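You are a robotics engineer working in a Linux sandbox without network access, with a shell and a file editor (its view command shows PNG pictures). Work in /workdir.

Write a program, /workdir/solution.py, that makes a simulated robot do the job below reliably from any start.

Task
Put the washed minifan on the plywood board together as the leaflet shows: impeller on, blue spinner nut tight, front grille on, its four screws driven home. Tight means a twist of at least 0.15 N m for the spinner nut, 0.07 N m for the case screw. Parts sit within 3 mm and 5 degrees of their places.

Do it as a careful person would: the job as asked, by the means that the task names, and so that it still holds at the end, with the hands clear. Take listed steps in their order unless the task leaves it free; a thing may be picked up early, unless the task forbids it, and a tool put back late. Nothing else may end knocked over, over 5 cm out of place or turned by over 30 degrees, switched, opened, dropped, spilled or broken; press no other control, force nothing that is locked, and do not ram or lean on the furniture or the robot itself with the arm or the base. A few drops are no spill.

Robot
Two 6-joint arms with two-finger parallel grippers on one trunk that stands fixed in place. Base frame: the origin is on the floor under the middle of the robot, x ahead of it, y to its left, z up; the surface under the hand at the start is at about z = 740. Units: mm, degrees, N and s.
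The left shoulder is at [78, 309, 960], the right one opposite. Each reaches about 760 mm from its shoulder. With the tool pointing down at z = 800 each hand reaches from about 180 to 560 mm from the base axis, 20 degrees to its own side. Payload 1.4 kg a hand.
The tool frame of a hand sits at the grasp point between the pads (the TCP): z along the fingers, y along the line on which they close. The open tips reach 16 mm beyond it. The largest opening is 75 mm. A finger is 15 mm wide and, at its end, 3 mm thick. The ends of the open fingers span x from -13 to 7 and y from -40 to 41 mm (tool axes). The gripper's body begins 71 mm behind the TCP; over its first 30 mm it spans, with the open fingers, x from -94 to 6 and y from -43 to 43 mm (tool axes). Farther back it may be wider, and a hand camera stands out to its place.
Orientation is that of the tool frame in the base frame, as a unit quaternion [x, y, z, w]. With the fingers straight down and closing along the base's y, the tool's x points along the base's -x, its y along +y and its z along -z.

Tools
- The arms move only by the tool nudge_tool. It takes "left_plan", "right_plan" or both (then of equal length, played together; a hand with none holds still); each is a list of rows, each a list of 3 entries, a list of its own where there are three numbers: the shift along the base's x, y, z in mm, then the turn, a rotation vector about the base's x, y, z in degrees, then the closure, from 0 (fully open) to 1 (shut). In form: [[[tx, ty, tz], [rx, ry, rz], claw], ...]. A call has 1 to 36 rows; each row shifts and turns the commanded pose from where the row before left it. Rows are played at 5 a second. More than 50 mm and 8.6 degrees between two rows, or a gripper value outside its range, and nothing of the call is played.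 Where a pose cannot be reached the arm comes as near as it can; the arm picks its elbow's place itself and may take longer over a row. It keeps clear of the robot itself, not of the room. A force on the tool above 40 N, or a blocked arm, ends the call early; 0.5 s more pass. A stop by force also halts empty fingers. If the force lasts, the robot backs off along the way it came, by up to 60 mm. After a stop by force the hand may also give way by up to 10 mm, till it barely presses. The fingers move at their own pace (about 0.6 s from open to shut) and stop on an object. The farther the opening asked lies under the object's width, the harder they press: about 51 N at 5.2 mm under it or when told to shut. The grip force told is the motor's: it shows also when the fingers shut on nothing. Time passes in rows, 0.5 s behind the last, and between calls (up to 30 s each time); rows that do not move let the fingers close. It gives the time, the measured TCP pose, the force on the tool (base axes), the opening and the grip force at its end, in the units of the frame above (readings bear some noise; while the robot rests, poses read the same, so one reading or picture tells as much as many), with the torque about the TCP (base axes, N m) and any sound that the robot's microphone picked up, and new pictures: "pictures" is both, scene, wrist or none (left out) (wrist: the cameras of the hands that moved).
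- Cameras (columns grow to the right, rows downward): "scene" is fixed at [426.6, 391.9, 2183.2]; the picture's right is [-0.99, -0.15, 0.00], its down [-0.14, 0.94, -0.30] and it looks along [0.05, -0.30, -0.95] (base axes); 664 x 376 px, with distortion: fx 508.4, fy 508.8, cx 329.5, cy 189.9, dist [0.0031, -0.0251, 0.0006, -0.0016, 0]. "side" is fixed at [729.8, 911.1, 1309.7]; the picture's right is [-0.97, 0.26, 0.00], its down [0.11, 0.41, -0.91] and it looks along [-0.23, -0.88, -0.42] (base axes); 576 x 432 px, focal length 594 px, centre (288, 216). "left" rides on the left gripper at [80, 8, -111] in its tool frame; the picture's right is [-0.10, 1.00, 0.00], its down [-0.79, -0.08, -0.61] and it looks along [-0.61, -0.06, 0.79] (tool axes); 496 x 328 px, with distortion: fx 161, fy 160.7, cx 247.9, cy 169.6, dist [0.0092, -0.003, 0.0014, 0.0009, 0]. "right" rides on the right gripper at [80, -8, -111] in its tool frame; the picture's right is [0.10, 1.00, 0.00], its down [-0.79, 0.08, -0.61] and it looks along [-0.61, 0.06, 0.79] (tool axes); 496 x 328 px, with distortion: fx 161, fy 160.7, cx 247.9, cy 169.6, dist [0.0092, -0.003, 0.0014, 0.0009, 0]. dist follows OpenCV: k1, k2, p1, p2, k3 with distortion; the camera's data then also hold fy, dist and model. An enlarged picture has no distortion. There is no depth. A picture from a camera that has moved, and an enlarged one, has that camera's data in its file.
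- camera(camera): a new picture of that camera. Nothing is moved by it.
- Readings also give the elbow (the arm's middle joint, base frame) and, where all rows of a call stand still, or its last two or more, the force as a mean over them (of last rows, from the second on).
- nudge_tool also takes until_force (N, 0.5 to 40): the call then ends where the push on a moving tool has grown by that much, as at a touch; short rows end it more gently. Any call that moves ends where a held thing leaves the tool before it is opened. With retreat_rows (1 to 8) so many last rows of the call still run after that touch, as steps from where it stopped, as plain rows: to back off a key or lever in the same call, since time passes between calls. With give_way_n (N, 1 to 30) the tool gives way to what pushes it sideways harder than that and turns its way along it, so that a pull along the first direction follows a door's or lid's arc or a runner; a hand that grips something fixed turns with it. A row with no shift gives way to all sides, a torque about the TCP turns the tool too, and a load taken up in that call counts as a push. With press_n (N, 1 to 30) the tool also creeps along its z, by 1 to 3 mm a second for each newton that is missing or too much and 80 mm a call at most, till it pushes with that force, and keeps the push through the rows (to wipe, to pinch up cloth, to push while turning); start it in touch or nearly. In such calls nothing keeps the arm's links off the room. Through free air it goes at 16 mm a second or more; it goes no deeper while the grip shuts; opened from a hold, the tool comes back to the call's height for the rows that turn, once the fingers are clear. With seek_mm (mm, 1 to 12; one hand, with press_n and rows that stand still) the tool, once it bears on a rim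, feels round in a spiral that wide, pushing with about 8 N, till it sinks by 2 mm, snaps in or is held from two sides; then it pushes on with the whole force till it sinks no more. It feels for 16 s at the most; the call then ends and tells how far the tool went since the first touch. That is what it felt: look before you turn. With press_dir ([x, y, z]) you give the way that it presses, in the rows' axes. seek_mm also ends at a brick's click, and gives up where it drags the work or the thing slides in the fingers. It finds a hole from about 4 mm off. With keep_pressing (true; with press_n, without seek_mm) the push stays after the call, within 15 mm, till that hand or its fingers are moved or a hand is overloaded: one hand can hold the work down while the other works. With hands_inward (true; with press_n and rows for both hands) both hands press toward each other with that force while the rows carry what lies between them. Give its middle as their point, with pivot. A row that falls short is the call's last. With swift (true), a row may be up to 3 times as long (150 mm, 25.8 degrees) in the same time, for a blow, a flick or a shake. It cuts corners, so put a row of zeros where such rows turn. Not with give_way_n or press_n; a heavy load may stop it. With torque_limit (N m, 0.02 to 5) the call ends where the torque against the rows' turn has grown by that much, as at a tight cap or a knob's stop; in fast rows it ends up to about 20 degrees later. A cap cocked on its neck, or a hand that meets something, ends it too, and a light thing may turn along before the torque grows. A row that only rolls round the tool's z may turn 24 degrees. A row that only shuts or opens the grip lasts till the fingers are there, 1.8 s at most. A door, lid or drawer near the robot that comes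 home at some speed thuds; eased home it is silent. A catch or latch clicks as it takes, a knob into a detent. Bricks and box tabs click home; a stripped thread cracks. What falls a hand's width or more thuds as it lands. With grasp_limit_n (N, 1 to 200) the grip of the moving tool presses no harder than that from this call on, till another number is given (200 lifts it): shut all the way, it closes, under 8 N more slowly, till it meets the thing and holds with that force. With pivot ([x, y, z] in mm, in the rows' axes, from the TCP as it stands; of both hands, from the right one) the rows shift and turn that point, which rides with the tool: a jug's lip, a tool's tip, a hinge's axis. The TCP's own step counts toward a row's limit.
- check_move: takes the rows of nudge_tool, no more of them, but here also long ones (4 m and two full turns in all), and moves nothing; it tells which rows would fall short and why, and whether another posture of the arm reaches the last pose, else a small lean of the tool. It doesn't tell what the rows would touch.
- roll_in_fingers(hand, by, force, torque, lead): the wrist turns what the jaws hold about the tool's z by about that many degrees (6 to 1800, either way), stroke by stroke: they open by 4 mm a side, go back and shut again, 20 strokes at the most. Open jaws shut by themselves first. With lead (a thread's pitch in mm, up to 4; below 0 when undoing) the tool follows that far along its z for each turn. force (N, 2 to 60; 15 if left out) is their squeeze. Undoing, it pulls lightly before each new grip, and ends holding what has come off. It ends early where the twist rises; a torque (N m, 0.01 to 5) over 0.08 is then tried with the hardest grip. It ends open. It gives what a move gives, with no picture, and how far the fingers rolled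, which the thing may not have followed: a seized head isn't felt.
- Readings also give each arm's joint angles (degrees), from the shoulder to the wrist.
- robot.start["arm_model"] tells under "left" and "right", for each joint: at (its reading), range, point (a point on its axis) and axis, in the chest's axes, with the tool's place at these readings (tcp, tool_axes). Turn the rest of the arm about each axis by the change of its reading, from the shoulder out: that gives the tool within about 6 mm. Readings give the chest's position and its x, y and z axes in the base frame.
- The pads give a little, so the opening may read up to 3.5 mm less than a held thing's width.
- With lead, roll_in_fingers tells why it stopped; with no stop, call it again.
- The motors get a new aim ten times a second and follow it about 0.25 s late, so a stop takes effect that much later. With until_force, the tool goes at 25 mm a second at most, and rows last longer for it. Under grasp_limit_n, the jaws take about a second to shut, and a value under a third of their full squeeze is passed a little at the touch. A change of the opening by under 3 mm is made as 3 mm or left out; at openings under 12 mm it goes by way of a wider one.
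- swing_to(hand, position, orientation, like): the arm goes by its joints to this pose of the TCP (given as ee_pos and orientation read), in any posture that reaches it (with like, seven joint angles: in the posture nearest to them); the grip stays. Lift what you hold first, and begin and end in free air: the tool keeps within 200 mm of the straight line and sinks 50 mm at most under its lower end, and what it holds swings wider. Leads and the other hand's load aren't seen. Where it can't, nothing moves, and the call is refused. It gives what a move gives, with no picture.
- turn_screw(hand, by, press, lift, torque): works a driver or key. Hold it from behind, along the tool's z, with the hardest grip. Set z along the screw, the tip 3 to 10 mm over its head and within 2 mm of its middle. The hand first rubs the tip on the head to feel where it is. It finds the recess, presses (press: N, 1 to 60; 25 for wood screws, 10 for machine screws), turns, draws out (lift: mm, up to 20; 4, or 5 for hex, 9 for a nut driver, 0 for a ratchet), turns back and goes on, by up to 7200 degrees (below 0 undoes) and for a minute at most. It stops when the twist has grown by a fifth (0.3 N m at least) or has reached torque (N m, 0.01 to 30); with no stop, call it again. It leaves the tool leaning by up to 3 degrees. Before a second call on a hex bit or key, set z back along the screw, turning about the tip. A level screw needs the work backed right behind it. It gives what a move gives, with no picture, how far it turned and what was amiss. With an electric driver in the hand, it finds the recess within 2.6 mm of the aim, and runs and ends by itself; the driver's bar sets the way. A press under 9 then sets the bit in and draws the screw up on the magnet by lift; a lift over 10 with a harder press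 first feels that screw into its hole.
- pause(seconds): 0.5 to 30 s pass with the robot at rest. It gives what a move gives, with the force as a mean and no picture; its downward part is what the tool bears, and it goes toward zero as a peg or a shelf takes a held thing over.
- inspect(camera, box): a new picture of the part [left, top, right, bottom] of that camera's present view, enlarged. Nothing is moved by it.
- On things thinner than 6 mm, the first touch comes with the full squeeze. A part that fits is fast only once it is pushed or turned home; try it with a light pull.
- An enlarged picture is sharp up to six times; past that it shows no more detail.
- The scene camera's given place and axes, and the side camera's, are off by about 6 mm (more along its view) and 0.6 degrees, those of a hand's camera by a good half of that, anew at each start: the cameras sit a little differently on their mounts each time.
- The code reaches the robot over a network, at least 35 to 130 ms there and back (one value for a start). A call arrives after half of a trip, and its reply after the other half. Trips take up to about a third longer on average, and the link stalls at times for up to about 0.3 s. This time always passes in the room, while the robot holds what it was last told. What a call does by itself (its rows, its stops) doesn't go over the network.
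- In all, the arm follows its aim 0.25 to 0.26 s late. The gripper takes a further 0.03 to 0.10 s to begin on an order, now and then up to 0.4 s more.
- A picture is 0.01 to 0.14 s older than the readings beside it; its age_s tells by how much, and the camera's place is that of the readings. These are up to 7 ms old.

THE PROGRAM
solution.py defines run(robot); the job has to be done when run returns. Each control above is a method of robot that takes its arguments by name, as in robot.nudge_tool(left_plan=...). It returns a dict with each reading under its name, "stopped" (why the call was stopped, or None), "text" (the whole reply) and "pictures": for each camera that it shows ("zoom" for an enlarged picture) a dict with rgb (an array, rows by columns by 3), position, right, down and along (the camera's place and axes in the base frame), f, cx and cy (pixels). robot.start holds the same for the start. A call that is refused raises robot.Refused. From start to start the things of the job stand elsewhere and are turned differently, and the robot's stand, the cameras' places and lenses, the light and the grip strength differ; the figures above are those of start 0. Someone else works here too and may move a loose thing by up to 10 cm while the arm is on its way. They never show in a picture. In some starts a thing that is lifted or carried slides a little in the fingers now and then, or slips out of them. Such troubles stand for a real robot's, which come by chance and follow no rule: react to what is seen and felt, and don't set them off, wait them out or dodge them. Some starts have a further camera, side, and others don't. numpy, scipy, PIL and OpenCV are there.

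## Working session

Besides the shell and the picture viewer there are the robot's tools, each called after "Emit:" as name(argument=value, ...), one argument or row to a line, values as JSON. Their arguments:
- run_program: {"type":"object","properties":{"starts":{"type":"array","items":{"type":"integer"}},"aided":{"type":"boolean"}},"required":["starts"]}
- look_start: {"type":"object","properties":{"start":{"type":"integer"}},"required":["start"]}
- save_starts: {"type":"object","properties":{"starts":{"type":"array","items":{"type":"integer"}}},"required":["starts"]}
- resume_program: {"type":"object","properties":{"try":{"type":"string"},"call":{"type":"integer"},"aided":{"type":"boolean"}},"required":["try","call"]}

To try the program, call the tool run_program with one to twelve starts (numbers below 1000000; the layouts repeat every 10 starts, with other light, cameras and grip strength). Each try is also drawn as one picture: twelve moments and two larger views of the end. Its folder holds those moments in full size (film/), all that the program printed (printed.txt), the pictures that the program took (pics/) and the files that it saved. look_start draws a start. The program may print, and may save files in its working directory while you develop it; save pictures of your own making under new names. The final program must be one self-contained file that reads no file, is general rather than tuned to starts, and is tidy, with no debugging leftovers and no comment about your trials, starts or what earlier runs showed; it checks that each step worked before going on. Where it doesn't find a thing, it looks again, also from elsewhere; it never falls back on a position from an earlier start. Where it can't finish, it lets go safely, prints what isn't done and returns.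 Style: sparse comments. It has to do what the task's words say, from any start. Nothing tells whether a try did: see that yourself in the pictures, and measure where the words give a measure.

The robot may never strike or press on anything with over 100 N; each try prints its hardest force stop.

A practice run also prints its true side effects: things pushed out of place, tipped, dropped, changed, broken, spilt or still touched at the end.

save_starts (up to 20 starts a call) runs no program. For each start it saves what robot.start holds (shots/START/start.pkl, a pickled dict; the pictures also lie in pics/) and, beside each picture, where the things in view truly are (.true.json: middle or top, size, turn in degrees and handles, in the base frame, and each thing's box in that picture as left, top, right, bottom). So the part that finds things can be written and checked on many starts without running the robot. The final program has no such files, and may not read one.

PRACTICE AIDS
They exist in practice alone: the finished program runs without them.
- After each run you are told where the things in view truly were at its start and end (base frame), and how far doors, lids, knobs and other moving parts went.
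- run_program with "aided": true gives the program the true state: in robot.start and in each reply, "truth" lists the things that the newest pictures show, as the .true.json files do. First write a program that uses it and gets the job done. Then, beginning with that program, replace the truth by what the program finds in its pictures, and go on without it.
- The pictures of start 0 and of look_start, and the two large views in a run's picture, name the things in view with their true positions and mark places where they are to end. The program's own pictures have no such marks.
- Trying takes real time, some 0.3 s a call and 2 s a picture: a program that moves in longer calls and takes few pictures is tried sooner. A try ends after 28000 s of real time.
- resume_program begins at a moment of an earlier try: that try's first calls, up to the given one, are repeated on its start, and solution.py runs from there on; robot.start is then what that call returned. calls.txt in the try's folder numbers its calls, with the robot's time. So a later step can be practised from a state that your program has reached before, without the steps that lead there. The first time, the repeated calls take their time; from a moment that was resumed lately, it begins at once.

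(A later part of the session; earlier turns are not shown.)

```bash
cd /workdir; ls; ls src dev old; wc src/*.py; cat src/a_geom.py src/b_vision.py
```

```text
__pycache__
dev
old
pics
runs
shots
solution.py
src
start0
v
dev:
cover.py
crop.py
dm.py
e1.py
e10.py
e11.py
e12.py
e13.py
e14.py
e15.py
e16.py
e17.py
e18.py
e19.py
e2.py
e20.py
e21.py
e22.py
e23.py
e24.py
e3.py
e30.py
e31.py
e32.py
e33.py
e4.py
e40.py
e41.py
e5.py
e6.py
e7.py
e8.py
e9.py
ed.py
hooks.py
kin.py
lg.py
lib0.py
meas.py
mk.sh
mock.py
mont.py
names.py
prep.py
pv.py
rs.sh
t1.py
t10.py
t11.py
t12.py
t13.py
t14.py
t15.py
t16.py
t17.py
t18.py
t19.py
t2.py
t20.py
t21.py
t22.py
t23.py
t24.py
t3.py
t30.py
t31.py
t32.py
t33.py
t34.py
t35.py
t36.py
t37.py
t38.py
t4.py
t40.py
t41.py
t42.py
t5.py
t50.py
t51.py
t52.py
t53.py
t54.py
t6.py
t60.py
t61.py
t62.py
t63.py
t64.py
t65.py
t66.py
t67.py
t7.py
t70.py
t71.py
t72.py
t73.py
t74.py
t75.py
t76.py
t77.py
t78.py
t8.py
t80.py
t81.py
t82.py
t83.py
t84.py
t85.py
t86.py
t9.py
t90.py
t91.py
t92.py
t93.py
vz.py
w.py
watch.py

old:
src_032
src_033
src_034
src_037
src_038
src_039

src:
a_geom.py
b_vision.py
c_parts.py
d_arm.py
e_board.py
f_loose.py
g_fan.py
h_screws.py
i_drive.py
j_run.py
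   91   281  2076 src/a_geom.py
  263  1761 13594 src/b_vision.py
  178  1185  7852 src/c_parts.py
  279  1876 13926 src/d_arm.py
  189  1210  8526 src/e_board.py
  268  1795 13465 src/f_loose.py
  111   532  4256 src/g_fan.py
  206  1183  9448 src/h_screws.py
  180   967  7851 src/i_drive.py
   35   137  1339 src/j_run.py
 1800 10927 82333 total
from contextlib import suppress
from itertools import cycle, islice

import cv2
import numpy as np
from scipy.spatial.transform import Rotation

# Units: mm, degrees, N. A pose is a 4 x 4 matrix.
X, Y, Z = np.eye(3)


def norm(v):
    return float(np.linalg.norm(v))


def unit(v):
    return np.asarray(v, float) / np.linalg.norm(v, axis=-1, keepdims=True)


def rot(v):
    return cv2.Rodrigues(np.radians(np.asarray(v, float)))[0]


def rotvec(R):
    return np.degrees(Rotation.from_matrix(R[:3, :3]).as_rotvec())


def pose(p=(0, 0, 0), R=np.eye(3)):
    T = np.eye(4)
    T[:3, :3], T[:3, 3] = R, p
    return T


def shift(x=0, y=0, z=0):
    return pose((x, y, z))


def spin(angle):
    return pose(R=rot(Z * angle))


def inv(T):
    return np.linalg.inv(T)


def at(T, points):
    return np.asarray(points, float) @ T[:3, :3].T + T[:3, 3]


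def stepped(T, x):
    return T @ pose(x[:3], rot(x[3:]))


def offset(A, B):
    """The shift and turn, in the axes of A, that lead from A to B."""
    D = inv(A) @ B
    return np.r_[D[:3, 3], rotvec(D)]


def heading(v):
    return float(np.degrees(np.arctan2(v[1], v[0])))


def between(a, b):
    return float(np.degrees(np.arccos(np.clip(unit(a) @ unit(b), -1, 1))))


def wrap(angle, period=360):
    return (angle + period / 2) % period - period / 2


def slopes(function, n, step=0.01):
    """The Jacobian of a function of n numbers, at zero."""
    zero = function(np.zeros(n))
    return np.stack([(function(step * e) - zero) / step for e in np.eye(n)], -1)


def spread(*deviations):
    """A pose's covariance from deviations along and about its axes: two numbers, or six."""
    return np.diag(np.repeat(deviations, 6 // len(deviations)) ** 2.0)


def carried(doubt, T):
    """The covariance of G @ T, given that of G."""
    slope = slopes(lambda x: offset(T, stepped(np.eye(4), x) @ T), 6)
    return slope @ doubt @ slope.T


def leaning(yaw, lean):
    """Tool axes with level jaws, the fingers leaning from straight down toward yaw."""
    return rot(Z * yaw) @ rot(-Y * lean) @ np.diag([-1.0, 1, -1])


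# ---------------------------------------------------------------- pictures

TONES = {
    "light": lambda r, g, b: r + g + b + 40,
    "dark": lambda r, g, b: -(r + g + b + 40),
    "yellow": lambda r, g, b: np.maximum(np.minimum(r, g) - b, 0) + 15,
    "blue": lambda r, g, b: np.maximum(b - r + 20, 0) + 25,
    "orange": lambda r, g, b: np.maximum(r - 1.2 * g, 0) + 15,
    "white": lambda r, g, b: 100 * (b + 10) / (r + 10),
    "metal": lambda r, g, b: -(r + 40) ** 1.35 / (b + 40),
}


class Shot:
    """An undistorted picture with its camera's pose."""

    def __init__(self, picture, camera=None):
        self.rgb = np.asarray(picture["rgb"], np.float32)
        self.f, self.centre = picture["f"], np.array([picture["cx"], picture["cy"]])
        if camera is None:
            axes = np.column_stack([picture[k] for k in ("right", "down", "along")])
            camera = pose(picture["position"], Rotation.from_matrix(axes).as_matrix())
        self.camera = camera
        self.free = np.ones(self.rgb.shape[:2], np.uint8)
        self.cache = {}

    def local(self, points):
        return (points - self.camera[:3, 3]) @ self.camera[:3, :3]

    def pixel(self, points):
        q = self.local(points)
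        return self.centre + self.f * q[..., :2] / np.maximum(q[..., 2:], 1)

    def ray(self, pixel):
        d = (np.asarray(pixel, float) - self.centre) / self.f
        return np.concatenate([d, np.ones_like(d[..., :1])], -1) @ self.camera[:3, :3].T

    def on_plane(self, pixel, frame, z):
        """Where the pixel's ray meets the height z of frame, in that frame."""
        eye, d = at(inv(frame), self.camera[:3, 3]), self.ray(pixel) @ frame[:3, :3]
        return eye + d * (z - eye[2]) / d[..., 2:]

    def hide(self, points):
        hull = cv2.convexHull(np.clip(self.pixel(points), -3000, 3000).astype(np.int32))
        cv2.fillConvexPoly(self.free, hull, 0)

    def hide_gripper(self, T, gap):
        for hull in gripper_hulls(gap):
            self.hide(at(T, hull))

    def sees(self, pixel):
        u, v = np.round(pixel[..., 0]).astype(int), np.round(pixel[..., 1]).astype(int)
        h, w = self.free.shape
        return (u > 2) & (u < w - 3) & (v > 2) & (v < h - 3) & (self.free[v.clip(0, h - 1), u.clip(0, w - 1)] > 0)

    def tone(self, name, blur=0.7):
        """A grey picture in which one kind of surface stands out."""
        if (name, blur) not in self.cache:
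            self.cache[name, blur] = cv2.GaussianBlur(TONES[name](*np.moveaxis(self.rgb, 2, 0)), (0, 0), blur)
        return self.cache[name, blur]


class Ground:
    """A shot redrawn from straight above, at one height of a frame, 2 mm to a cell."""

    def __init__(self, shot, frame, z, half_x, half_y):
        x, y = np.meshgrid(np.arange(-half_x, half_x, 2.0), np.arange(-half_y, half_y, 2.0))
        self.points = np.dstack([x, y, np.full_like(x, z)])
        pixel = shot.pixel(at(frame, self.points))
        self.seen = shot.sees(pixel)
        self.r, self.g, self.b = np.moveaxis(sample(shot.rgb, pixel), 2, 0) + 1

    def yellow(self):
        return self.seen & (self.b < 0.45 * self.g) & (self.g > 0.72 * self.r) & (self.g > 50)

    def pale(self):
        """Less coloured than the wood round it."""
        tint = self.b / self.r
        wood = self.seen & (tint > 0.35) & (abs(self.points[..., :2]) < BOARD_SIZE / 2).all(2)
        return self.seen & (tint > 1.17 * np.percentile(tint[wood if wood.any() else self.seen], 45))

    def white(self):
        return self.pale() & (self.b < 1.25 * self.r) & (self.b > 0.8 * np.median(self.b[self.seen]))

    def black(self):
        return self.pale() & (self.r < 0.6 * np.median(self.r[self.seen]))

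    def blue(self):
        return self.seen & (self.b > 1.6 * self.r) & (self.b > 1.1 * self.g)

    def blobs(self, mask, area, bridge):
        """The middle and the heading of each patch of about this area, the likeliest first."""
        mask = cv2.morphologyEx(mask.astype(np.uint8), cv2.MORPH_OPEN, np.ones((2, 2), np.uint8))
        mask = cv2.morphologyEx(mask, cv2.MORPH_CLOSE, np.ones((bridge // 2 | 1,) * 2, np.uint8))
        _, labels, stats, _ = cv2.connectedComponentsWithStats(mask)
        misfit = abs(np.log(4 * stats[:, 4] / area))
        for k in (k for k in np.argsort(misfit) if k and misfit[k] < 1.2):
            points = self.points[labels == k]
            yield points.mean(0), heading(np.linalg.eigh(np.cov(points[:, :2].T))[1][:, 1])

    def peaks(self, mask, radius, count):
        """The places round which the mask is densest, each with the share of the disc that it fills."""
        disc = cv2.getStructuringElement(cv2.MORPH_ELLIPSE, (int(radius) | 1,) * 2).astype(np.float32)
        share = cv2.filter2D(mask.astype(np.float32), -1, disc / disc.sum(), borderType=cv2.BORDER_CONSTANT)
        for _ in range(count):
            best = np.unravel_index(share.argmax(), share.shape)
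            yield self.points[best], float(share[best])
            share[np.linalg.norm(self.points - self.points[best], axis=2) < 1.4 * radius] = 0


def sample(image, pixel):
    pixel = np.asarray(pixel, np.float32)
    flat = pixel.reshape(-1, pixel.shape[-2], 2)
    out = cv2.remap(image, flat[..., 0], flat[..., 1], cv2.INTER_LINEAR, borderMode=cv2.BORDER_REPLICATE)
    return out.reshape(pixel.shape[:-1] + image.shape[2:])


class Outline:
    """Points on a thing's edges. At each, its tone falls toward the direction out."""

    def __init__(self, eye):
        self.eye, self.parts = eye, []

    def add(self, points, along, out, tone, signed=True, weight=1.0, keep=None):
        shown = slice(None) if keep is None else keep(points)
        points, along, out = (np.broadcast_to(a, points.shape)[shown] for a in (points, along, out))
        n = len(points)
        self.parts.append((points, along, out, np.full(n, tone, "U8"), np.full(n, signed), np.full(n, weight)))

    def ring(self, centre, radius, n, tone, side=0, hole=False, slope=0.0, **how):
        """side: 1 for the half that faces the eye, -1 for the other half."""
        a = (np.arange(n) + 0.5) * 2 * np.pi / n
        out = np.c_[np.cos(a), np.sin(a), 0 * a]
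        points = np.asarray(centre, float) + radius * out
        shown = side * np.einsum("ij,ij->i", self.eye - points, out + slope * Z) >= 0
        self.add(points[shown], np.cross(Z, out[shown]), out[shown] * (-1 if hole else 1), tone, **how)

    def line(self, a, b, n, out, tone, **how):
        self.add(np.linspace(a, b, n), unit(np.subtract(b, a)), np.asarray(out, float), tone, **how)

    def flanks(self, centre, radius, z0, z1, n, tone, upper=None, **how):
        """The two side lines of an upright cylinder, or of a cone with another upper radius."""
        centre = np.array([centre[0], centre[1], 0.0])
        toward = (self.eye - centre) * (1, 1, 0)
        if norm(toward) > 1.2 * radius:
            for sign in (1, -1):
                out = rot(Z * sign * np.degrees(np.arccos(radius / norm(toward)))) @ unit(toward)
                self.line(centre + radius * out + z0 * Z, centre + (upper or radius) * out + z1 * Z, n, out, tone, **how)

    def band(self, z, radius, n, tone, out, **how):
        """The line between two colours round an upright cylinder, as far as it faces the eye."""
        a = np.radians(heading(self.eye) + np.linspace(-55, 55, n // 2))
        radial = np.c_[np.cos(a), np.sin(a), 0 * a]
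        self.add(radius * radial + z * Z, np.cross(Z, radial), out, tone, **how)


def in_sight(eye, points, centre, radius, z0, z1, inner=0.0):
    """Whether the lines from the eye to the points pass clear of an upright cylinder or tube."""
    heights = np.linspace(z0, z1, 6)[:, None]
    t = (heights - points[:, 2]) / (eye[2] - points[:, 2])
    r = np.linalg.norm(points[:, :2] + t[..., None] * (eye - points)[:, :2] - centre[:2], axis=2)
    return ~((t > 1e-4) & (r < radius) & (r >= inner)).any(0)


class Edges:
    """An outline as one shot shows it with the thing at a given pose."""

    def __init__(self, shot, model, T, margin=0):
        outline = Outline(at(inv(T), shot.camera[:3, 3]))
        model(outline)
        points, along, out, tone, signed, weight = (np.concatenate(a) for a in zip(*outline.parts))
        pixel = shot.pixel(at(T, points))
        tangent = shot.pixel(at(T, points + 0.1 * along)) - pixel + 1e-9
        normal = unit(tangent[:, ::-1] * (1, -1))
        normal *= np.sign(((shot.pixel(at(T, points + 0.1 * out)) - pixel) * normal).sum(1) + 1e-12)[:, None]
        size = np.array(shot.free.shape[::-1])
        shown = (abs(pixel - size / 2) < size / 2 + margin).all(1) if margin else shot.sees(pixel)
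        self.points, self.pixel, self.normal = points[shown], pixel[shown], normal[shown]
        self.tone, self.signed, self.weight = tone[shown], signed[shown], weight[shown]

    def fall(self, shot, pixel, span, blur):
        """How much the tone falls across each edge at pixel[edge, candidate]: as it is, and as a share of it."""
        inside, outside = np.ones((2,) + pixel.shape[:2], np.float32)
        for name in set(self.tone):
            k = self.tone == name
            image, step = shot.tone(name, blur), self.normal[k, None] * span
            inside[k], outside[k] = sample(image, pixel[k] - step), sample(image, pixel[k] + step)
        fall = np.where(self.signed[:, None], inside - outside, abs(inside - outside)) * shot.sees(pixel)
        return fall, 2 * fall / abs(inside + outside)

    def nearest(self, shot, reach):
        """The offset of the best edge along each normal, whether there is one, and its contrast."""
        s = np.arange(-reach - 1, reach + 1.01, 0.5)
        g, contrast = self.fall(shot, self.pixel[:, None] + self.normal[:, None] * s[:, None], 1.0, 0.7)
        peak = (g[:, 1:-1] >= g[:, :-2]) & (g[:, 1:-1] > g[:, 2:]) & (contrast[:, 1:-1] > 0.03)
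        merit = peak * np.tanh(contrast[:, 1:-1] / 0.25) * np.exp(-(s[1:-1] / reach) ** 2)
        k, i = merit.argmax(1) + 1, np.arange(len(g))
        a, b, c = g[i, k - 1], g[i, k], g[i, k + 1]
        return s[k] + 0.25 * (a - c) / np.minimum(a - 2 * b + c, -1e-6), merit.max(1) > 0, contrast[i, k]


class Fit:
    """The pose of an outline in a shot, from a guess and its covariance. score is the share of edges found."""

    def __init__(self, shot, model, guess, doubt, tries=4):
        self.shot, self.model, self.guess, self.doubt = shot, model, guess, doubt
        self.pose, self.score, self.merit, self.count = guess, 0.0, -np.inf, 0
        self.information = np.zeros((6, 6))
        for start in self.starts(tries):
            self.refine(start)

    def starts(self, tries):
        """Draws poses from the covariance and slides each over the picture."""
        shot, found = self.shot, []
        first = Edges(shot, self.model, self.guess, 40)
        if len(first.points) < 8:
            return []
        middle = first.points.mean(0)
        slope = slopes(lambda x: shot.pixel(at(stepped(self.guess, x), middle)), 6)
        scatter = slope @ self.doubt @ slope.T + 0.5 * np.eye(2)
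        gain = self.doubt @ slope.T @ np.linalg.inv(scatter)
        reach = 3 * np.sqrt(scatter.diagonal().max())
        blur = float(np.clip(np.ceil(reach / 20), 1, 3))
        line = np.arange(-min(reach // blur, 45), min(reach // blur, 45) + 1) * blur
        grid = np.stack(np.meshgrid(line, line), -1).reshape(-1, 2)
        far = (grid @ np.linalg.inv(scatter) * grid).sum(1)
        grid, far = grid[far < 10], far[far < 10]
        draws = np.random.default_rng(0).multivariate_normal(np.zeros(6), self.doubt, tries)
        draws[0] = 0
        for x in draws - draws @ slope.T @ gain.T:
            edges = Edges(shot, self.model, stepped(self.guess, x), 40)
            if len(edges.points) < 8:
                continue
            contrast = edges.fall(shot, edges.pixel[:, None] + grid, blur, blur)[1]
            merit = edges.weight @ np.tanh(contrast / 0.25) * np.exp(-far / 40)
            for _ in range(2):
                best = merit.argmax()
                found.append((merit[best], stepped(self.guess, x + gain @ grid[best])))
                merit[np.linalg.norm(grid - grid[best], axis=1) < 3 * blur] = -1e9
        return [self.guess] + [T for _, T in sorted(found, key=lambda item: -item[0])[:2 + tries // 3]]

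    def refine(self, T):
        shot, prior = self.shot, np.linalg.inv(self.doubt)
        for reach in (7, 6, 4.5, 3.5, 2.5, 2, 1.5):
            edges = Edges(shot, self.model, T)
            if len(edges.points) < 8:
                return
            away, found, contrast = edges.nearest(shot, reach)
            slope = slopes(lambda x: (shot.pixel(at(stepped(T, x), edges.points)) * edges.normal).sum(1), 6)
            x, noise = np.zeros(6), max(reach / 4, 0.5)
            before, link = offset(self.guess, T), slopes(lambda x: offset(self.guess, stepped(T, x)), 6)
            for _ in range(4):
                w = found * edges.weight / (1 + ((away - slope @ x) / noise) ** 2) / noise ** 2 / 3
                information = slope.T @ (w[:, None] * slope)
                x = np.linalg.solve(information + link.T @ prior @ link, slope.T @ (w * away) - link.T @ prior @ before)
            T = stepped(T, x)
        close = found * np.exp(-((away - slope @ x) / 1.2) ** 2) * edges.weight
        merit = close @ np.tanh(abs(contrast) / 0.15) - 0.5 * before @ prior @ before
        if merit > self.merit:
            self.pose, self.merit, self.information = T, merit, information
            self.score, self.count = close.sum() / edges.weight.sum(), len(close)
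```

```bash
cd /workdir; cat src/c_parts.py src/d_arm.py
```

```text
# ---------------------------------------------------------------- the parts
# Each part's frame has z up and its origin on the axis.

HOLES = 76.1 * np.array([[-1, 1, 0], [1, 1, 0], [1, -1, 0], [-1, -1, 0]])
HOLDERS = np.array([[174, -126, -70], [220, -126, -70], [174, -76, -70], [220, -76, -70.0]])
TABLE, BOARD, RIM_HEIGHT = 740.0, 14.0, 87.0
BOARD_SIZE = np.array([740, 330])
SCREW, STANDING = 18.5, 11.6


def posts(o):
    """The board's posts and the bosses in them, in the cage's frame."""
    clear = lambda p: in_sight(o.eye, p, 0 * Z, 100, -60, 12)
    for hole in HOLES:
        o.flanks(hole, 16, -30, -80, 8, "dark", keep=clear)
        o.ring(hole - 85 * Z, 16, 16, "dark", side=1, keep=clear, weight=0.5)


def cage(o):
    """Origin at the height of the rim's top."""
    off_bosses = lambda p: np.linalg.norm(p[:, None, :2] - HOLES[:, :2], axis=2).min(1) > 18
    outside = lambda p: (np.hypot(p[:, 0], p[:, 1]) > 99) & in_sight(o.eye, p, 0 * Z, 93, -60, 0)
    o.ring((0, 0, 0), 80, 90, "yellow", side=1, hole=True)
    o.ring((0, 0, 0), 80, 90, "light", side=-1, hole=True)
    o.ring((0, 0, 0), 92, 100, "yellow", side=-1, keep=off_bosses)
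    o.ring((0, 0, 0), 92, 100, "light", side=1, keep=off_bosses)
    o.ring((0, 0, -8), 91, 60, "yellow", side=1, keep=off_bosses, weight=0.5)
    o.ring((0, 0, -8), 80, 50, "yellow", side=-1, hole=True, weight=0.5)
    for hole in HOLES:
        o.ring(hole - 0.6 * Z, 2.2, 8, "light", hole=True)
        o.ring(hole - 1.5 * Z, 12, 20, "yellow", side=-1, keep=outside)
        o.ring(hole - 1.5 * Z, 12, 20, "light", side=1, keep=outside, weight=0.5)
        o.flanks(hole, 12, -4, -14, 3, "yellow", keep=outside)
    posts(o)


def holders(o):
    """The pegs in which the screws stand, in the cage's frame."""
    for top in HOLDERS:
        o.flanks(top, 9, top[2] - 2, top[2] - 14, 6, "dark")
        o.ring(top - 17 * Z, 9, 20, "dark", side=1)
        o.ring(top, 9, 20, "dark", side=-1, keep=lambda p: in_sight(o.eye, p, top, 5.5, top[2] + 5, top[2] + 12))


def grille(o):
    """Origin where the cage has its own once the grille is on."""
    clear = lambda p: in_sight(o.eye, p, 0 * Z, 98, 3, 14) & (np.hypot(p[:, 0], p[:, 1]) > 101)
    past_knob = lambda p: in_sight(o.eye, p, 0 * Z, 23, 16, 33)
    o.ring((0, 0, 15), 79.8, 90, "yellow", hole=True, keep=past_knob)
    o.ring((0, 0, 15), 94, 90, "yellow", keep=past_knob, signed=False, weight=0.5)
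    o.ring((0, 0, 10), 99, 90, "yellow", side=1, slope=1, keep=past_knob, signed=False, weight=0.5)
    o.ring((0, 0, 32.3), 17, 24, "yellow", hole=True)
    o.ring((0, 0, 32.3), 4.7, 10, "blue")
    for hole in HOLES:
        o.ring(hole + 5 * Z, 2.9, 10, "light", hole=True, side=-1, keep=clear)
        o.ring(hole + 3 * Z, 26, 36, "yellow", side=-1, keep=clear, weight=2)
        o.ring(hole - 2 * Z, 26, 36, "yellow", side=1, keep=clear, weight=2)


def ear(o):
    """One of the grille's ears, with the origin moved under its hole and x pointing outward."""
    axis = -norm(HOLES[0]) * X
    clear = lambda p: in_sight(o.eye, p, axis, 97, 3, 15) & (np.linalg.norm((p - axis)[:, :2], axis=1) > 101)
    o.ring(5 * Z, 2.9, 24, "light", hole=True, side=-1, keep=clear, weight=2)
    o.ring(6 * Z, 3.9, 24, "light", hole=True, side=1, keep=clear)
    o.ring(6 * Z, 23, 72, "yellow", side=-1, slope=1, keep=clear, signed=False)
    o.ring(3 * Z, 26, 72, "yellow", side=1, slope=1, keep=clear, signed=False)
    o.ring(-2 * Z, 26, 72, "yellow", side=1, keep=clear, signed=False)
    o.ring(axis + 15 * Z, 79.8, 200, "yellow", hole=True, weight=0.5)


def impeller(o):
    """Origin under the hub."""
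    o.ring((0, 0, 30), 4.3, 24, "light", hole=True, weight=2)
    o.ring((0, 0, 28.5), 16.2, 40, "light", side=1, signed=False)
    o.ring((0, 0, 28.5), 16.2, 40, "light", side=-1, signed=False, weight=0.5)
    o.flanks(0 * Z, 16.2, 17, 27, 8, "light", signed=False, weight=0.5)


def nut(o):
    """Origin under the nut."""
    o.ring((0, 0, 19), 12, 36, "blue", side=-1, slope=-2)
    o.ring((0, 0, 19), 12, 36, "light", side=1, signed=False, weight=0.3)
    o.flanks(0 * Z, 13.8, 3, 13, 10, "blue")
    o.ring((0, 0, 2.2), 13.8, 36, "blue", side=1)


def head(o):
    """A screw has its origin in its tip."""
    o.ring(SCREW * Z, 2.85, 24, "light", hole=True)
    o.ring(SCREW * Z, 3.65, 24, "light", side=1)
    o.ring((SCREW - 1) * Z, 4.4, 24, "white", side=-1, weight=0.5)


def head_on_ear(o):
    head(o)
    o.ring((SCREW - 1) * Z, 4.45, 32, "white")


def shank(o, radius, tone, end):
    past_head = lambda p: in_sight(o.eye, p, 0 * Z, 4.8, SCREW - 5, SCREW)
    o.flanks(0 * Z, radius, 1.5, SCREW - 7, 14, tone, keep=past_head)
    o.band(*end, tone, -Z, keep=past_head)


def screw_over_ear(o):
    shank(o, 2.5, "white", (1, 2.5, 24))
    o.ring(SCREW * Z, 2.85, 24, "light", hole=True, weight=0.5)


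def fallen_screw(o):
    """Lying, its sides mirror the wood, and only a narrower core looks grey."""
    if unit(o.eye)[2] > 0.8:
        shank(o, 2.5, "metal", (0.3, 2, 16))
        o.ring((SCREW - 1) * Z, 4.4, 24, "metal", side=-1)
        o.ring(SCREW * Z, 2.85, 16, "light", hole=True, weight=0.5)
    else:
        shank(o, 1.5, "metal", (0.3, 1.6, 10))
        o.flanks(0 * Z, 3.3, SCREW - 4, SCREW - 1.2, 4, "metal")
        o.band(SCREW - 0.8, 4.2, 16, "metal", Z)


def screw_on_head(o):
    o.ring((SCREW - 4) * Z, 4.5, 32, "metal", keep=lambda p: in_sight(-o.eye, -p, 0 * Z, 2.8, 5 - SCREW, 0))
    o.flanks(0 * Z, 2.5, 1.5, 6, 4, "metal")
    o.ring(0 * Z, 1.6, 16, "light")


def screw_in_holder(o):
    top = SCREW - STANDING
    head(o)
    o.flanks(0 * Z, 2.5, top + 1, top + 4, 4, "white")
    o.flanks(0 * Z, 9, top - 2.4, top - 14.4, 10, "dark")
    o.ring((top - 17) * Z, 9, 24, "dark", side=1)
    o.ring(top * Z, 9, 24, "dark", side=-1, keep=lambda p: in_sight(o.eye, p, 0 * Z, 5.5, SCREW - 6, SCREW + 1))


def driver_tip(o):
    """Origin in the tip, z toward the handle."""
    off_handle = lambda p: in_sight(o.eye, p, 0 * Z, 14, 103, 190)
    o.flanks(0 * Z, 2.9, 4, 13, 8, "dark", upper=3)
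    o.band(14, 3, 8, "dark", Z)
    o.flanks(0 * Z, 3, 16, 98, 20, "light", signed=False, weight=0.5, keep=off_handle)
    o.flanks(0 * Z, 13.2, 106, 123, 8, "orange")
    o.band(126.2, 13, 24, "orange", Z)


def screwdriver(o):
    driver_tip(o)
    o.flanks(0 * Z, 13.8, 129, 148, 8, "dark", upper=16.6)
    o.flanks(0 * Z, 16.9, 152, 186, 8, "dark")
    o.flanks(0 * Z, 16.6, 191, 196, 4, "orange", upper=15.6)
    o.band(189.5, 16, 24, "orange", -Z)


# A finger's edges as the hand's camera sees them: x, distance from the pad's plane, z (tool axes).
FINGER_BACK = np.array([[6, 3.15, 13], [6, 6, -3], [6, 7.4, -11], [6, 11.7, -22], [6, 18.75, -38]])
FINGER_FACE = np.array([[-4.6, -0.1, 15], [-18.2, 0.2, 2], [-26.7, 0.7, -8], [-38, 1.5, -20], [-53.8, 3, -34]])


def open_fingers(o):
    for sign in (1, -1):
        place = lambda p: (np.asarray(p) + (0, 37.5, 0)) * (1, sign, 1)
        for edge, out in ((FINGER_BACK, sign * Y), (FINGER_FACE, -sign * Y)):
            for a, b in zip(edge, edge[1:]):
                o.line(place(a + 0.1 * (b - a)), place(b + 0.1 * (a - b)), 8, out, "dark")
        o.line(place((3, -0.1, 15)), place((-3.7, -0.1, 15)), 6, -sign * Y, "dark")
        o.line(place((6, 1.1, 15.5)), place((6, 1.9, 15.5)), 4, Z, "dark")


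def gripper_hulls(gap):
    """Convex pieces that cover the gripper, in tool axes."""
    tip = [[8, -1, 17], [8, 4, 17], [-6, -1, 17], [8, 9, -11], [8, -1, -11], [-31, -0.5, -11]]
    root = [[8, 9, -11], [8, -1, -11], [-31, -0.5, -11], [8, 30, -58], [8, 30, -72], [8, -1, -72], [-80, 2, -58]]
    body = [[x, sign * y, z] for x in (-96, 14) for sign in (1, -1) for y, z in ((50, -66), (62, -110))]
    return [(np.array(piece) + (0, gap / 2, 0)) * (1, sign, 1) for piece in (tip, root) for sign in (1, -1)] + [np.array(body)]


# ---------------------------------------------------------------- the arms
# Joints: turn, shoulder, elbow, wrist pitch, wrist side, roll.

SHOULDER, UPPER_ARM, FOREARM, WRIST, ELBOW_KINK = 20.0, 264.0, 252.2, 74.0, 13.76
WRIST_TO_TCP = np.array([44, 0, 166.3])
LOWEST = np.array([-148, -88, 2, -88, -88, -118])
HIGHEST = np.array([148, 118, 175, 88, 88, 118])
STIFFNESS = np.array([300, 450, 270, 12.5, 12, 12]) * 1000 / np.degrees(1) ** 2
MID_REACH = np.array([0, 25, 110, 45, 0, 0])
OPEN, FINGER_CORNER = 75.0, np.array([6, 0, 15.5])
# The hand but for its fingertips, from the camera round to the gripper's body: x, half width, z.
HAND_PROFILE = np.array([[101, 22, -119], [88, 22, -105], [40, 12, -120], [6, 50, -70], [6, 30, -38], [6, 19, -11],
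                         [-29, 14, -11], [-75, 35, -55], [-80, 50, -58], [-105, 50, -58]])
HAND_HULL = np.vstack([np.linspace(HAND_PROFILE[:-1], HAND_PROFILE[1:], 3).reshape(-1, 3) * (1, y, 1) for y in np.linspace(-1, 1, 5)])
BEAM_EDGE = 125, 893


class Failed(Exception):
    pass


def forward(base, q):
    turn = rot(Z * q[0])
    upper, fore, wrist = (turn @ rot(Y * a) for a in (q[1], q[1] + q[2] - ELBOW_KINK, q[1] + q[2] + q[3]))
    R = wrist @ rot(-X * q[4]) @ rot(Z * q[5])
    links = SHOULDER * turn[:, 0] + UPPER_ARM * upper[:, 2] + FOREARM * fore[:, 2] + WRIST * wrist[:, 2]
    return pose(base + links + R @ WRIST_TO_TCP, R)


def inverse(base, T):
    w = at(T, -WRIST_TO_TCP) - base
    turn = heading(w)
    w, R = w @ rot(Z * turn), rot(-Z * turn) @ T[:3, :3]
    pitch = heading((R[2, 2], R[0, 2])) % 360
    side = np.degrees(np.arcsin(R[1, 2]))
    r, _, h = w - WRIST * rot(Y * pitch)[:, 2] - SHOULDER * X
    bend = np.arccos(np.clip((r * r + h * h - UPPER_ARM ** 2 - FOREARM ** 2) / (2 * UPPER_ARM * FOREARM), -1, 1))
    shoulder = heading((h, r)) - heading((UPPER_ARM + FOREARM * np.cos(bend), FOREARM * np.sin(bend)))
    elbow = np.degrees(bend) + ELBOW_KINK
    roll = heading(rot(X * side) @ rot(-Y * pitch) @ R[:, 0])
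    return np.array([turn, shoulder, elbow, pitch - shoulder - elbow, side, roll])


def joint_errors(q, bias):
    """How far the joints are from their readings q.

    bias holds six fixed offsets, which turn the tool but hardly shift it in mid reach, and the shift
    that is left there. Near full stretch the joints cannot make up for the offsets' whole shift.
    """
    q = np.r_[q[:2], max(q[2], ELBOW_KINK + 2), q[3:]]
    way = bias[6:] + (forward(0, MID_REACH) - forward(0, MID_REACH + bias[:6]))[:3, 3]
    made_up = 1000 * (inverse(0, pose(way / 1000) @ forward(0, q)) - q)
    return bias[:6] + made_up * 8 / max(abs(made_up).max(), 8)


def off_trunk(T):
    """How far a hand with this pose stays from the beam that carries the arms."""
    return np.linalg.norm(np.maximum(at(T, HAND_HULL)[:, ::2] - BEAM_EDGE, 0), axis=1).min()


class Hand:
    """An arm with its gripper and camera.

    The joints' readings are off by some degrees. Each sight of the fan refines these errors and the
    board's pose (the cage's frame, x toward the screwdriver), and all poses here are corrected by them.
    """

    def __init__(self, robot, side):
        self.robot, self.side = robot, side
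        start = robot.start
        self.base = np.add(start["chest position"], start["arm_model"][side]["point"][0] * (X + Y))
        self.bias, self.board, self.claw = np.zeros(9), shift(z=TABLE + BOARD + RIM_HEIGHT), 0.0
        self.doubt = np.diag(np.array([1, 1, 1, 4, 3, 4, 4, 4, 7, 300, 300, 1, 0.2, 0.2, 90]) ** 2)
        self.fan, self.load, self.homes = cage, None, {}
        self.take(start)
        self.aim = self.reading
        self.wide = Shot(start["pictures"][side])
        self.mount = inv(self.reading) @ self.wide.camera

    def take(self, reply):
        self.reply = reply
        R = Rotation.from_quat(reply[self.side + "_orientation"]).as_matrix()
        self.reading = pose(reply[self.side + "_ee_pos"], R)
        self.joints = inverse(self.base, self.reading)
        self.gap = reply[self.side + "_finger_gap"]
        self.force, self.moment = np.array(reply[self.side + "_ft_force"]), np.array(reply[self.side + "_moment"])
        self.twist = self.moment[2]

    @property
    def pose(self):
        return self.true_pose(self.joints, self.bias)

    def true_pose(self, q, bias):
        return forward(self.base, q + joint_errors(q, bias))

    def angles(self, T):
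        """What the joints read when the hand truly has this pose."""
        q = true = inverse(self.base, T)
        for _ in range(5):
            q = true - joint_errors(q, self.bias)
        return q

    def room(self, T, bend=8):
        """The degrees that the nearest joint has left at this pose, if the elbow is to keep this bend."""
        q = self.angles(T)
        stretch = min(q[2], inverse(self.base, T)[2]) - ELBOW_KINK - bend
        return min((q - LOWEST).min(), (HIGHEST - q).min(), stretch)

    def pushing(self, T, point, force):
        """The pose to aim at so that the soft joints, held at T, push with this force at a point of the hand."""
        q = self.angles(T)
        lever = slopes(lambda x: at(forward(self.base, q + x), point), 6)
        return self.true_pose(q + force @ lever / STIFFNESS, self.bias)

    def catch_up(self, share):
        """Takes a share of the joints' present lag into account in all later moves."""
        self.aim = stepped(self.aim, share * offset(self.aim, self.reading))

    def toward(self, point):
        return heading(np.asarray(point) - self.base)

    def rows(self, goals, pace):
        rows, last = [], self.aim
        for goal in goals:
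            aim = forward(self.base, self.angles(goal))
            way, turn = aim[:3, 3] - last[:3, 3], rotvec(aim @ inv(last))
            n = int(max(np.ceil(norm(way) / pace[0]), np.ceil(norm(turn) / pace[1]), 1))
            rows, last = rows + n * [[(way / n).tolist(), (turn / n).tolist(), self.claw]], aim
        return rows, last

    def move(self, *goals, gap=None, pace=(30, 8), rest=0, **how):
        """Goes through the poses in straight lines. Returns why it was stopped, or None."""
        self.claw = self.claw if gap is None else 1 - gap / OPEN
        rows, self.aim = self.rows(goals, pace)
        rows += rest * [[[0, 0, 0], [0, 0, 0], self.claw]]
        for first in range(0, len(rows), 36):
            self.take(self.robot.nudge_tool(**{self.side + "_plan": rows[first:first + 36]}, **how))
            stopped = self.reply["stopped"] or ("out of reach" if "out of reach" in self.reply["text"] else None)
            if stopped:
                self.aim = self.reading
                return stopped
        return None

    def settle(self, goal, point=0 * Z, within=0.6):
        """Brings a point of the hand to its place, although the joints lag. Eases off where it bears on something."""
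        for _ in range(5):
            miss = (at(self.pose, point) - at(goal, point)) * (1, 1, 0.5)
            if self.force[2] > 8:
                self.move(shift(z=2 * max(miss[2], 0)) @ goal)
                break
            if max(norm(miss), norm(offset(self.pose, goal)[3:])) < within:
                break
            self.aim = self.reading
            if self.move(goal, pace=(10, 4)):
                break

    def lower(self, goal):
        """Comes down to the goal, at the last in small steps, or as far as it can without bearing on something."""
        for z in (6, 3, 0):
            if self.move(shift(z=z) @ goal, pace=(5, 4), rest=1) or self.force[2] > 10:
                break

    def can(self, *goals):
        """Whether the arm can go through the poses without meeting its limits or the trunk."""
        if min(map(self.room, goals)) < 2 or min(map(off_trunk, goals)) < 16:
            return False
        route = self.route(goals[0], 80)[:-1]
        rows, _ = self.rows(route[::len(route) // 15 + 1] + list(goals), (500, 120))
        return "fall short" not in self.robot.check_move(**{self.side + "_plan": rows[:36]})["text"]

    def clear(self, T):
        """Whether the hand stays off the board and the fan, with its knob, rim and ears, at this pose."""
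        p = at(inv(self.board) @ T, HAND_HULL)
        r, ear = np.hypot(p[:, 0], p[:, 1]), np.linalg.norm(abs(p[:, :2]) - HOLES[1, :2], axis=1)
        zones = [(r < 70) & (self.fan is cage), r < 35, r < 108, ear < 34]
        return (p[:, 2] > np.select(zones, [-30, 35, 19, 11], 5 - RIM_HEIGHT)).all()

    def shot(self, point=None, radius=0.0):
        """A picture of a ball round the point, or of the whole view, with the gripper masked."""
        self.wide.camera = self.pose @ self.mount
        size = np.array(self.wide.free.shape[::-1])
        middle, half = size / 2, size / 2
        if point is not None:
            depth = max(self.wide.local(point)[2], 30)
            half = size * np.clip(self.wide.f * radius * norm(self.wide.local(point)) / depth ** 2 / size[1], 1 / 12, 0.5)
            middle = np.clip(self.wide.pixel(point), half, size - half)
        box = [int(round(a)) for a in np.r_[middle - half, middle + half]]
        shot = Shot(self.robot.inspect(camera=self.side, box=box)["pictures"]["zoom"], self.wide.camera)
        shot.hide_gripper(self.pose, self.gap)
        return shot

    def viewpoint(self, point, distance, lean=0, aside=0, askance=0):
        """A pose over the fan and off the trunk, near this lean, from which the camera sees the point clear of the fingers."""
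        for more in sorted(range(-40, 61, 5), key=abs):
            R = leaning(self.toward(point) + aside, lean + more)
            T = pose(point - distance * R @ rot(-Y * 16)[:, 2], rot(Z * askance) @ R) @ pose(-self.mount[:3, 3])
            T = shift(max(190 - (T @ self.mount)[0, 3], 0), 0, max(self.board[2, 3] + 62 - T[2, 3], 0)) @ T
            if self.room(T, 22) > 2 and self.clear(T) and self.can(T):
                return T
        return None

    def raised(self, T, height):
        """T at least this high over the rim and with its load over all things, drawn in as far as the reach asks."""
        p = at(inv(self.board) @ T, np.vstack([HAND_HULL, self.load.hull]) if self.load else HAND_HULL)
        under = np.interp(np.hypot(p[:, 0], p[:, 1]), (140, 210), (42, -42)) - p[:, 2]
        T = shift(z=max(self.board[2, 3] + height - T[2, 3], under.max(), 0)) @ T
        for _ in range(15):
            if inverse(self.base, T)[2] < ELBOW_KINK + 15:
                T = pose(10 * unit((self.base - T[:3, 3]) * (X + Y))) @ T
        return self.true_pose(np.clip(self.angles(T), LOWEST + 2, HIGHEST - 2), self.bias)

    def route(self, goal, height):
        a, b = (inverse(self.base, self.raised(T, height)) for T in (self.pose, goal))
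        steps = np.linspace(a, b, int(abs(b - a).max() / (4 if self.load else 15)) + 2)
        return [self.raised(forward(self.base, q), height) for q in steps] + [goal]

    def travel(self, goal, height=80, gap=None):
        """Up, across and down to the goal, through free air. Ends early if the load falls."""
        for more in (0, 60, 120):
            self.aim = self.reading
            stopped = self.move(*self.route(goal, height + more), gap=gap, rest=1)
            if not stopped or "left the tool" in stopped:
                return stopped or self.settle(goal, within=5)
            self.move(shift(40, 0, 20) @ self.pose)
        raise Failed(f"the {self.side} arm was stopped on its way: {stopped}")

    def release(self, opening):
        """Takes the strain off the joints, opens the fingers and draws them off upward."""
        self.load = None
        self.move(shift(z=-1) @ self.pose)
        self.move(gap=opening, rest=1)
        self.move(shift(z=15) @ self.pose, shift(z=45) @ self.pose, pace=(8, 4))

    def park(self, height=170):
        yaw = np.sign(self.base[1]) * 30
        self.travel(self.raised(pose((self.base + 300 * rot(Z * yaw)[:, 0]) * (X + Y), leaning(yaw, 10)), height))

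    def seen_with(self, x, T):
        """Where T on the board would show if the offsets and the board's pose were off by x."""
        true = self.true_pose(self.joints, self.bias + x[:9])
        return self.pose @ inv(true) @ stepped(self.board, x[9:]) @ inv(self.board) @ T

    def doubt_of(self, T):
        slope = slopes(lambda x: offset(T, self.seen_with(x, T)), 15)
        return slope @ self.doubt @ slope.T + spread(1.5, 0.3)

    def learn(self, seen, information):
        """Takes in a sight of the board's frame."""
        noise = np.linalg.inv(information + 1e-4 * np.eye(6)) + spread(0.8, 0.15)
        misfit = lambda x: offset(seen, self.seen_with(x, self.board))
        x = np.zeros(15)
        for _ in range(4):
            slope = slopes(lambda dx: misfit(x + dx), 15)
            gain = self.doubt @ slope.T @ np.linalg.inv(slope @ self.doubt @ slope.T + noise)
            x = gain @ (slope @ x - misfit(x))
        self.bias, self.board = self.bias + x[:9], stepped(self.board, x[9:])
        self.doubt = self.doubt - gain @ slope @ self.doubt + np.diag(6 * [0.03 ** 2] + 3 * [0.2 ** 2] + 6 * [0])
        self.doubt = (self.doubt + self.doubt.T) / 2

    def expect_board(self, board, shifted, turned):
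        """Forgets where on the table the board lies, but for this guess."""
        self.board = board
        for k, deviation in ((9, shifted), (10, shifted), (14, turned)):
            self.doubt[k], self.doubt[:, k] = 0, 0
            self.doubt[k, k] = deviation ** 2

    def find_camera(self):
        """Corrects the camera's place on the hand by the open fingers, seen against a light ground."""
        fit = Fit(self.bare_shot(), open_fingers, self.pose, spread(3, 0.3), 8)
        if fit.score > 0.75:
            self.mount = inv(fit.pose) @ self.pose @ self.mount
        return fit.score > 0.75

    def bare_shot(self):
        shot = self.shot(at(self.pose, (0, 0, 0)), 38)
        shot.free[:] = 1
        return shot
```

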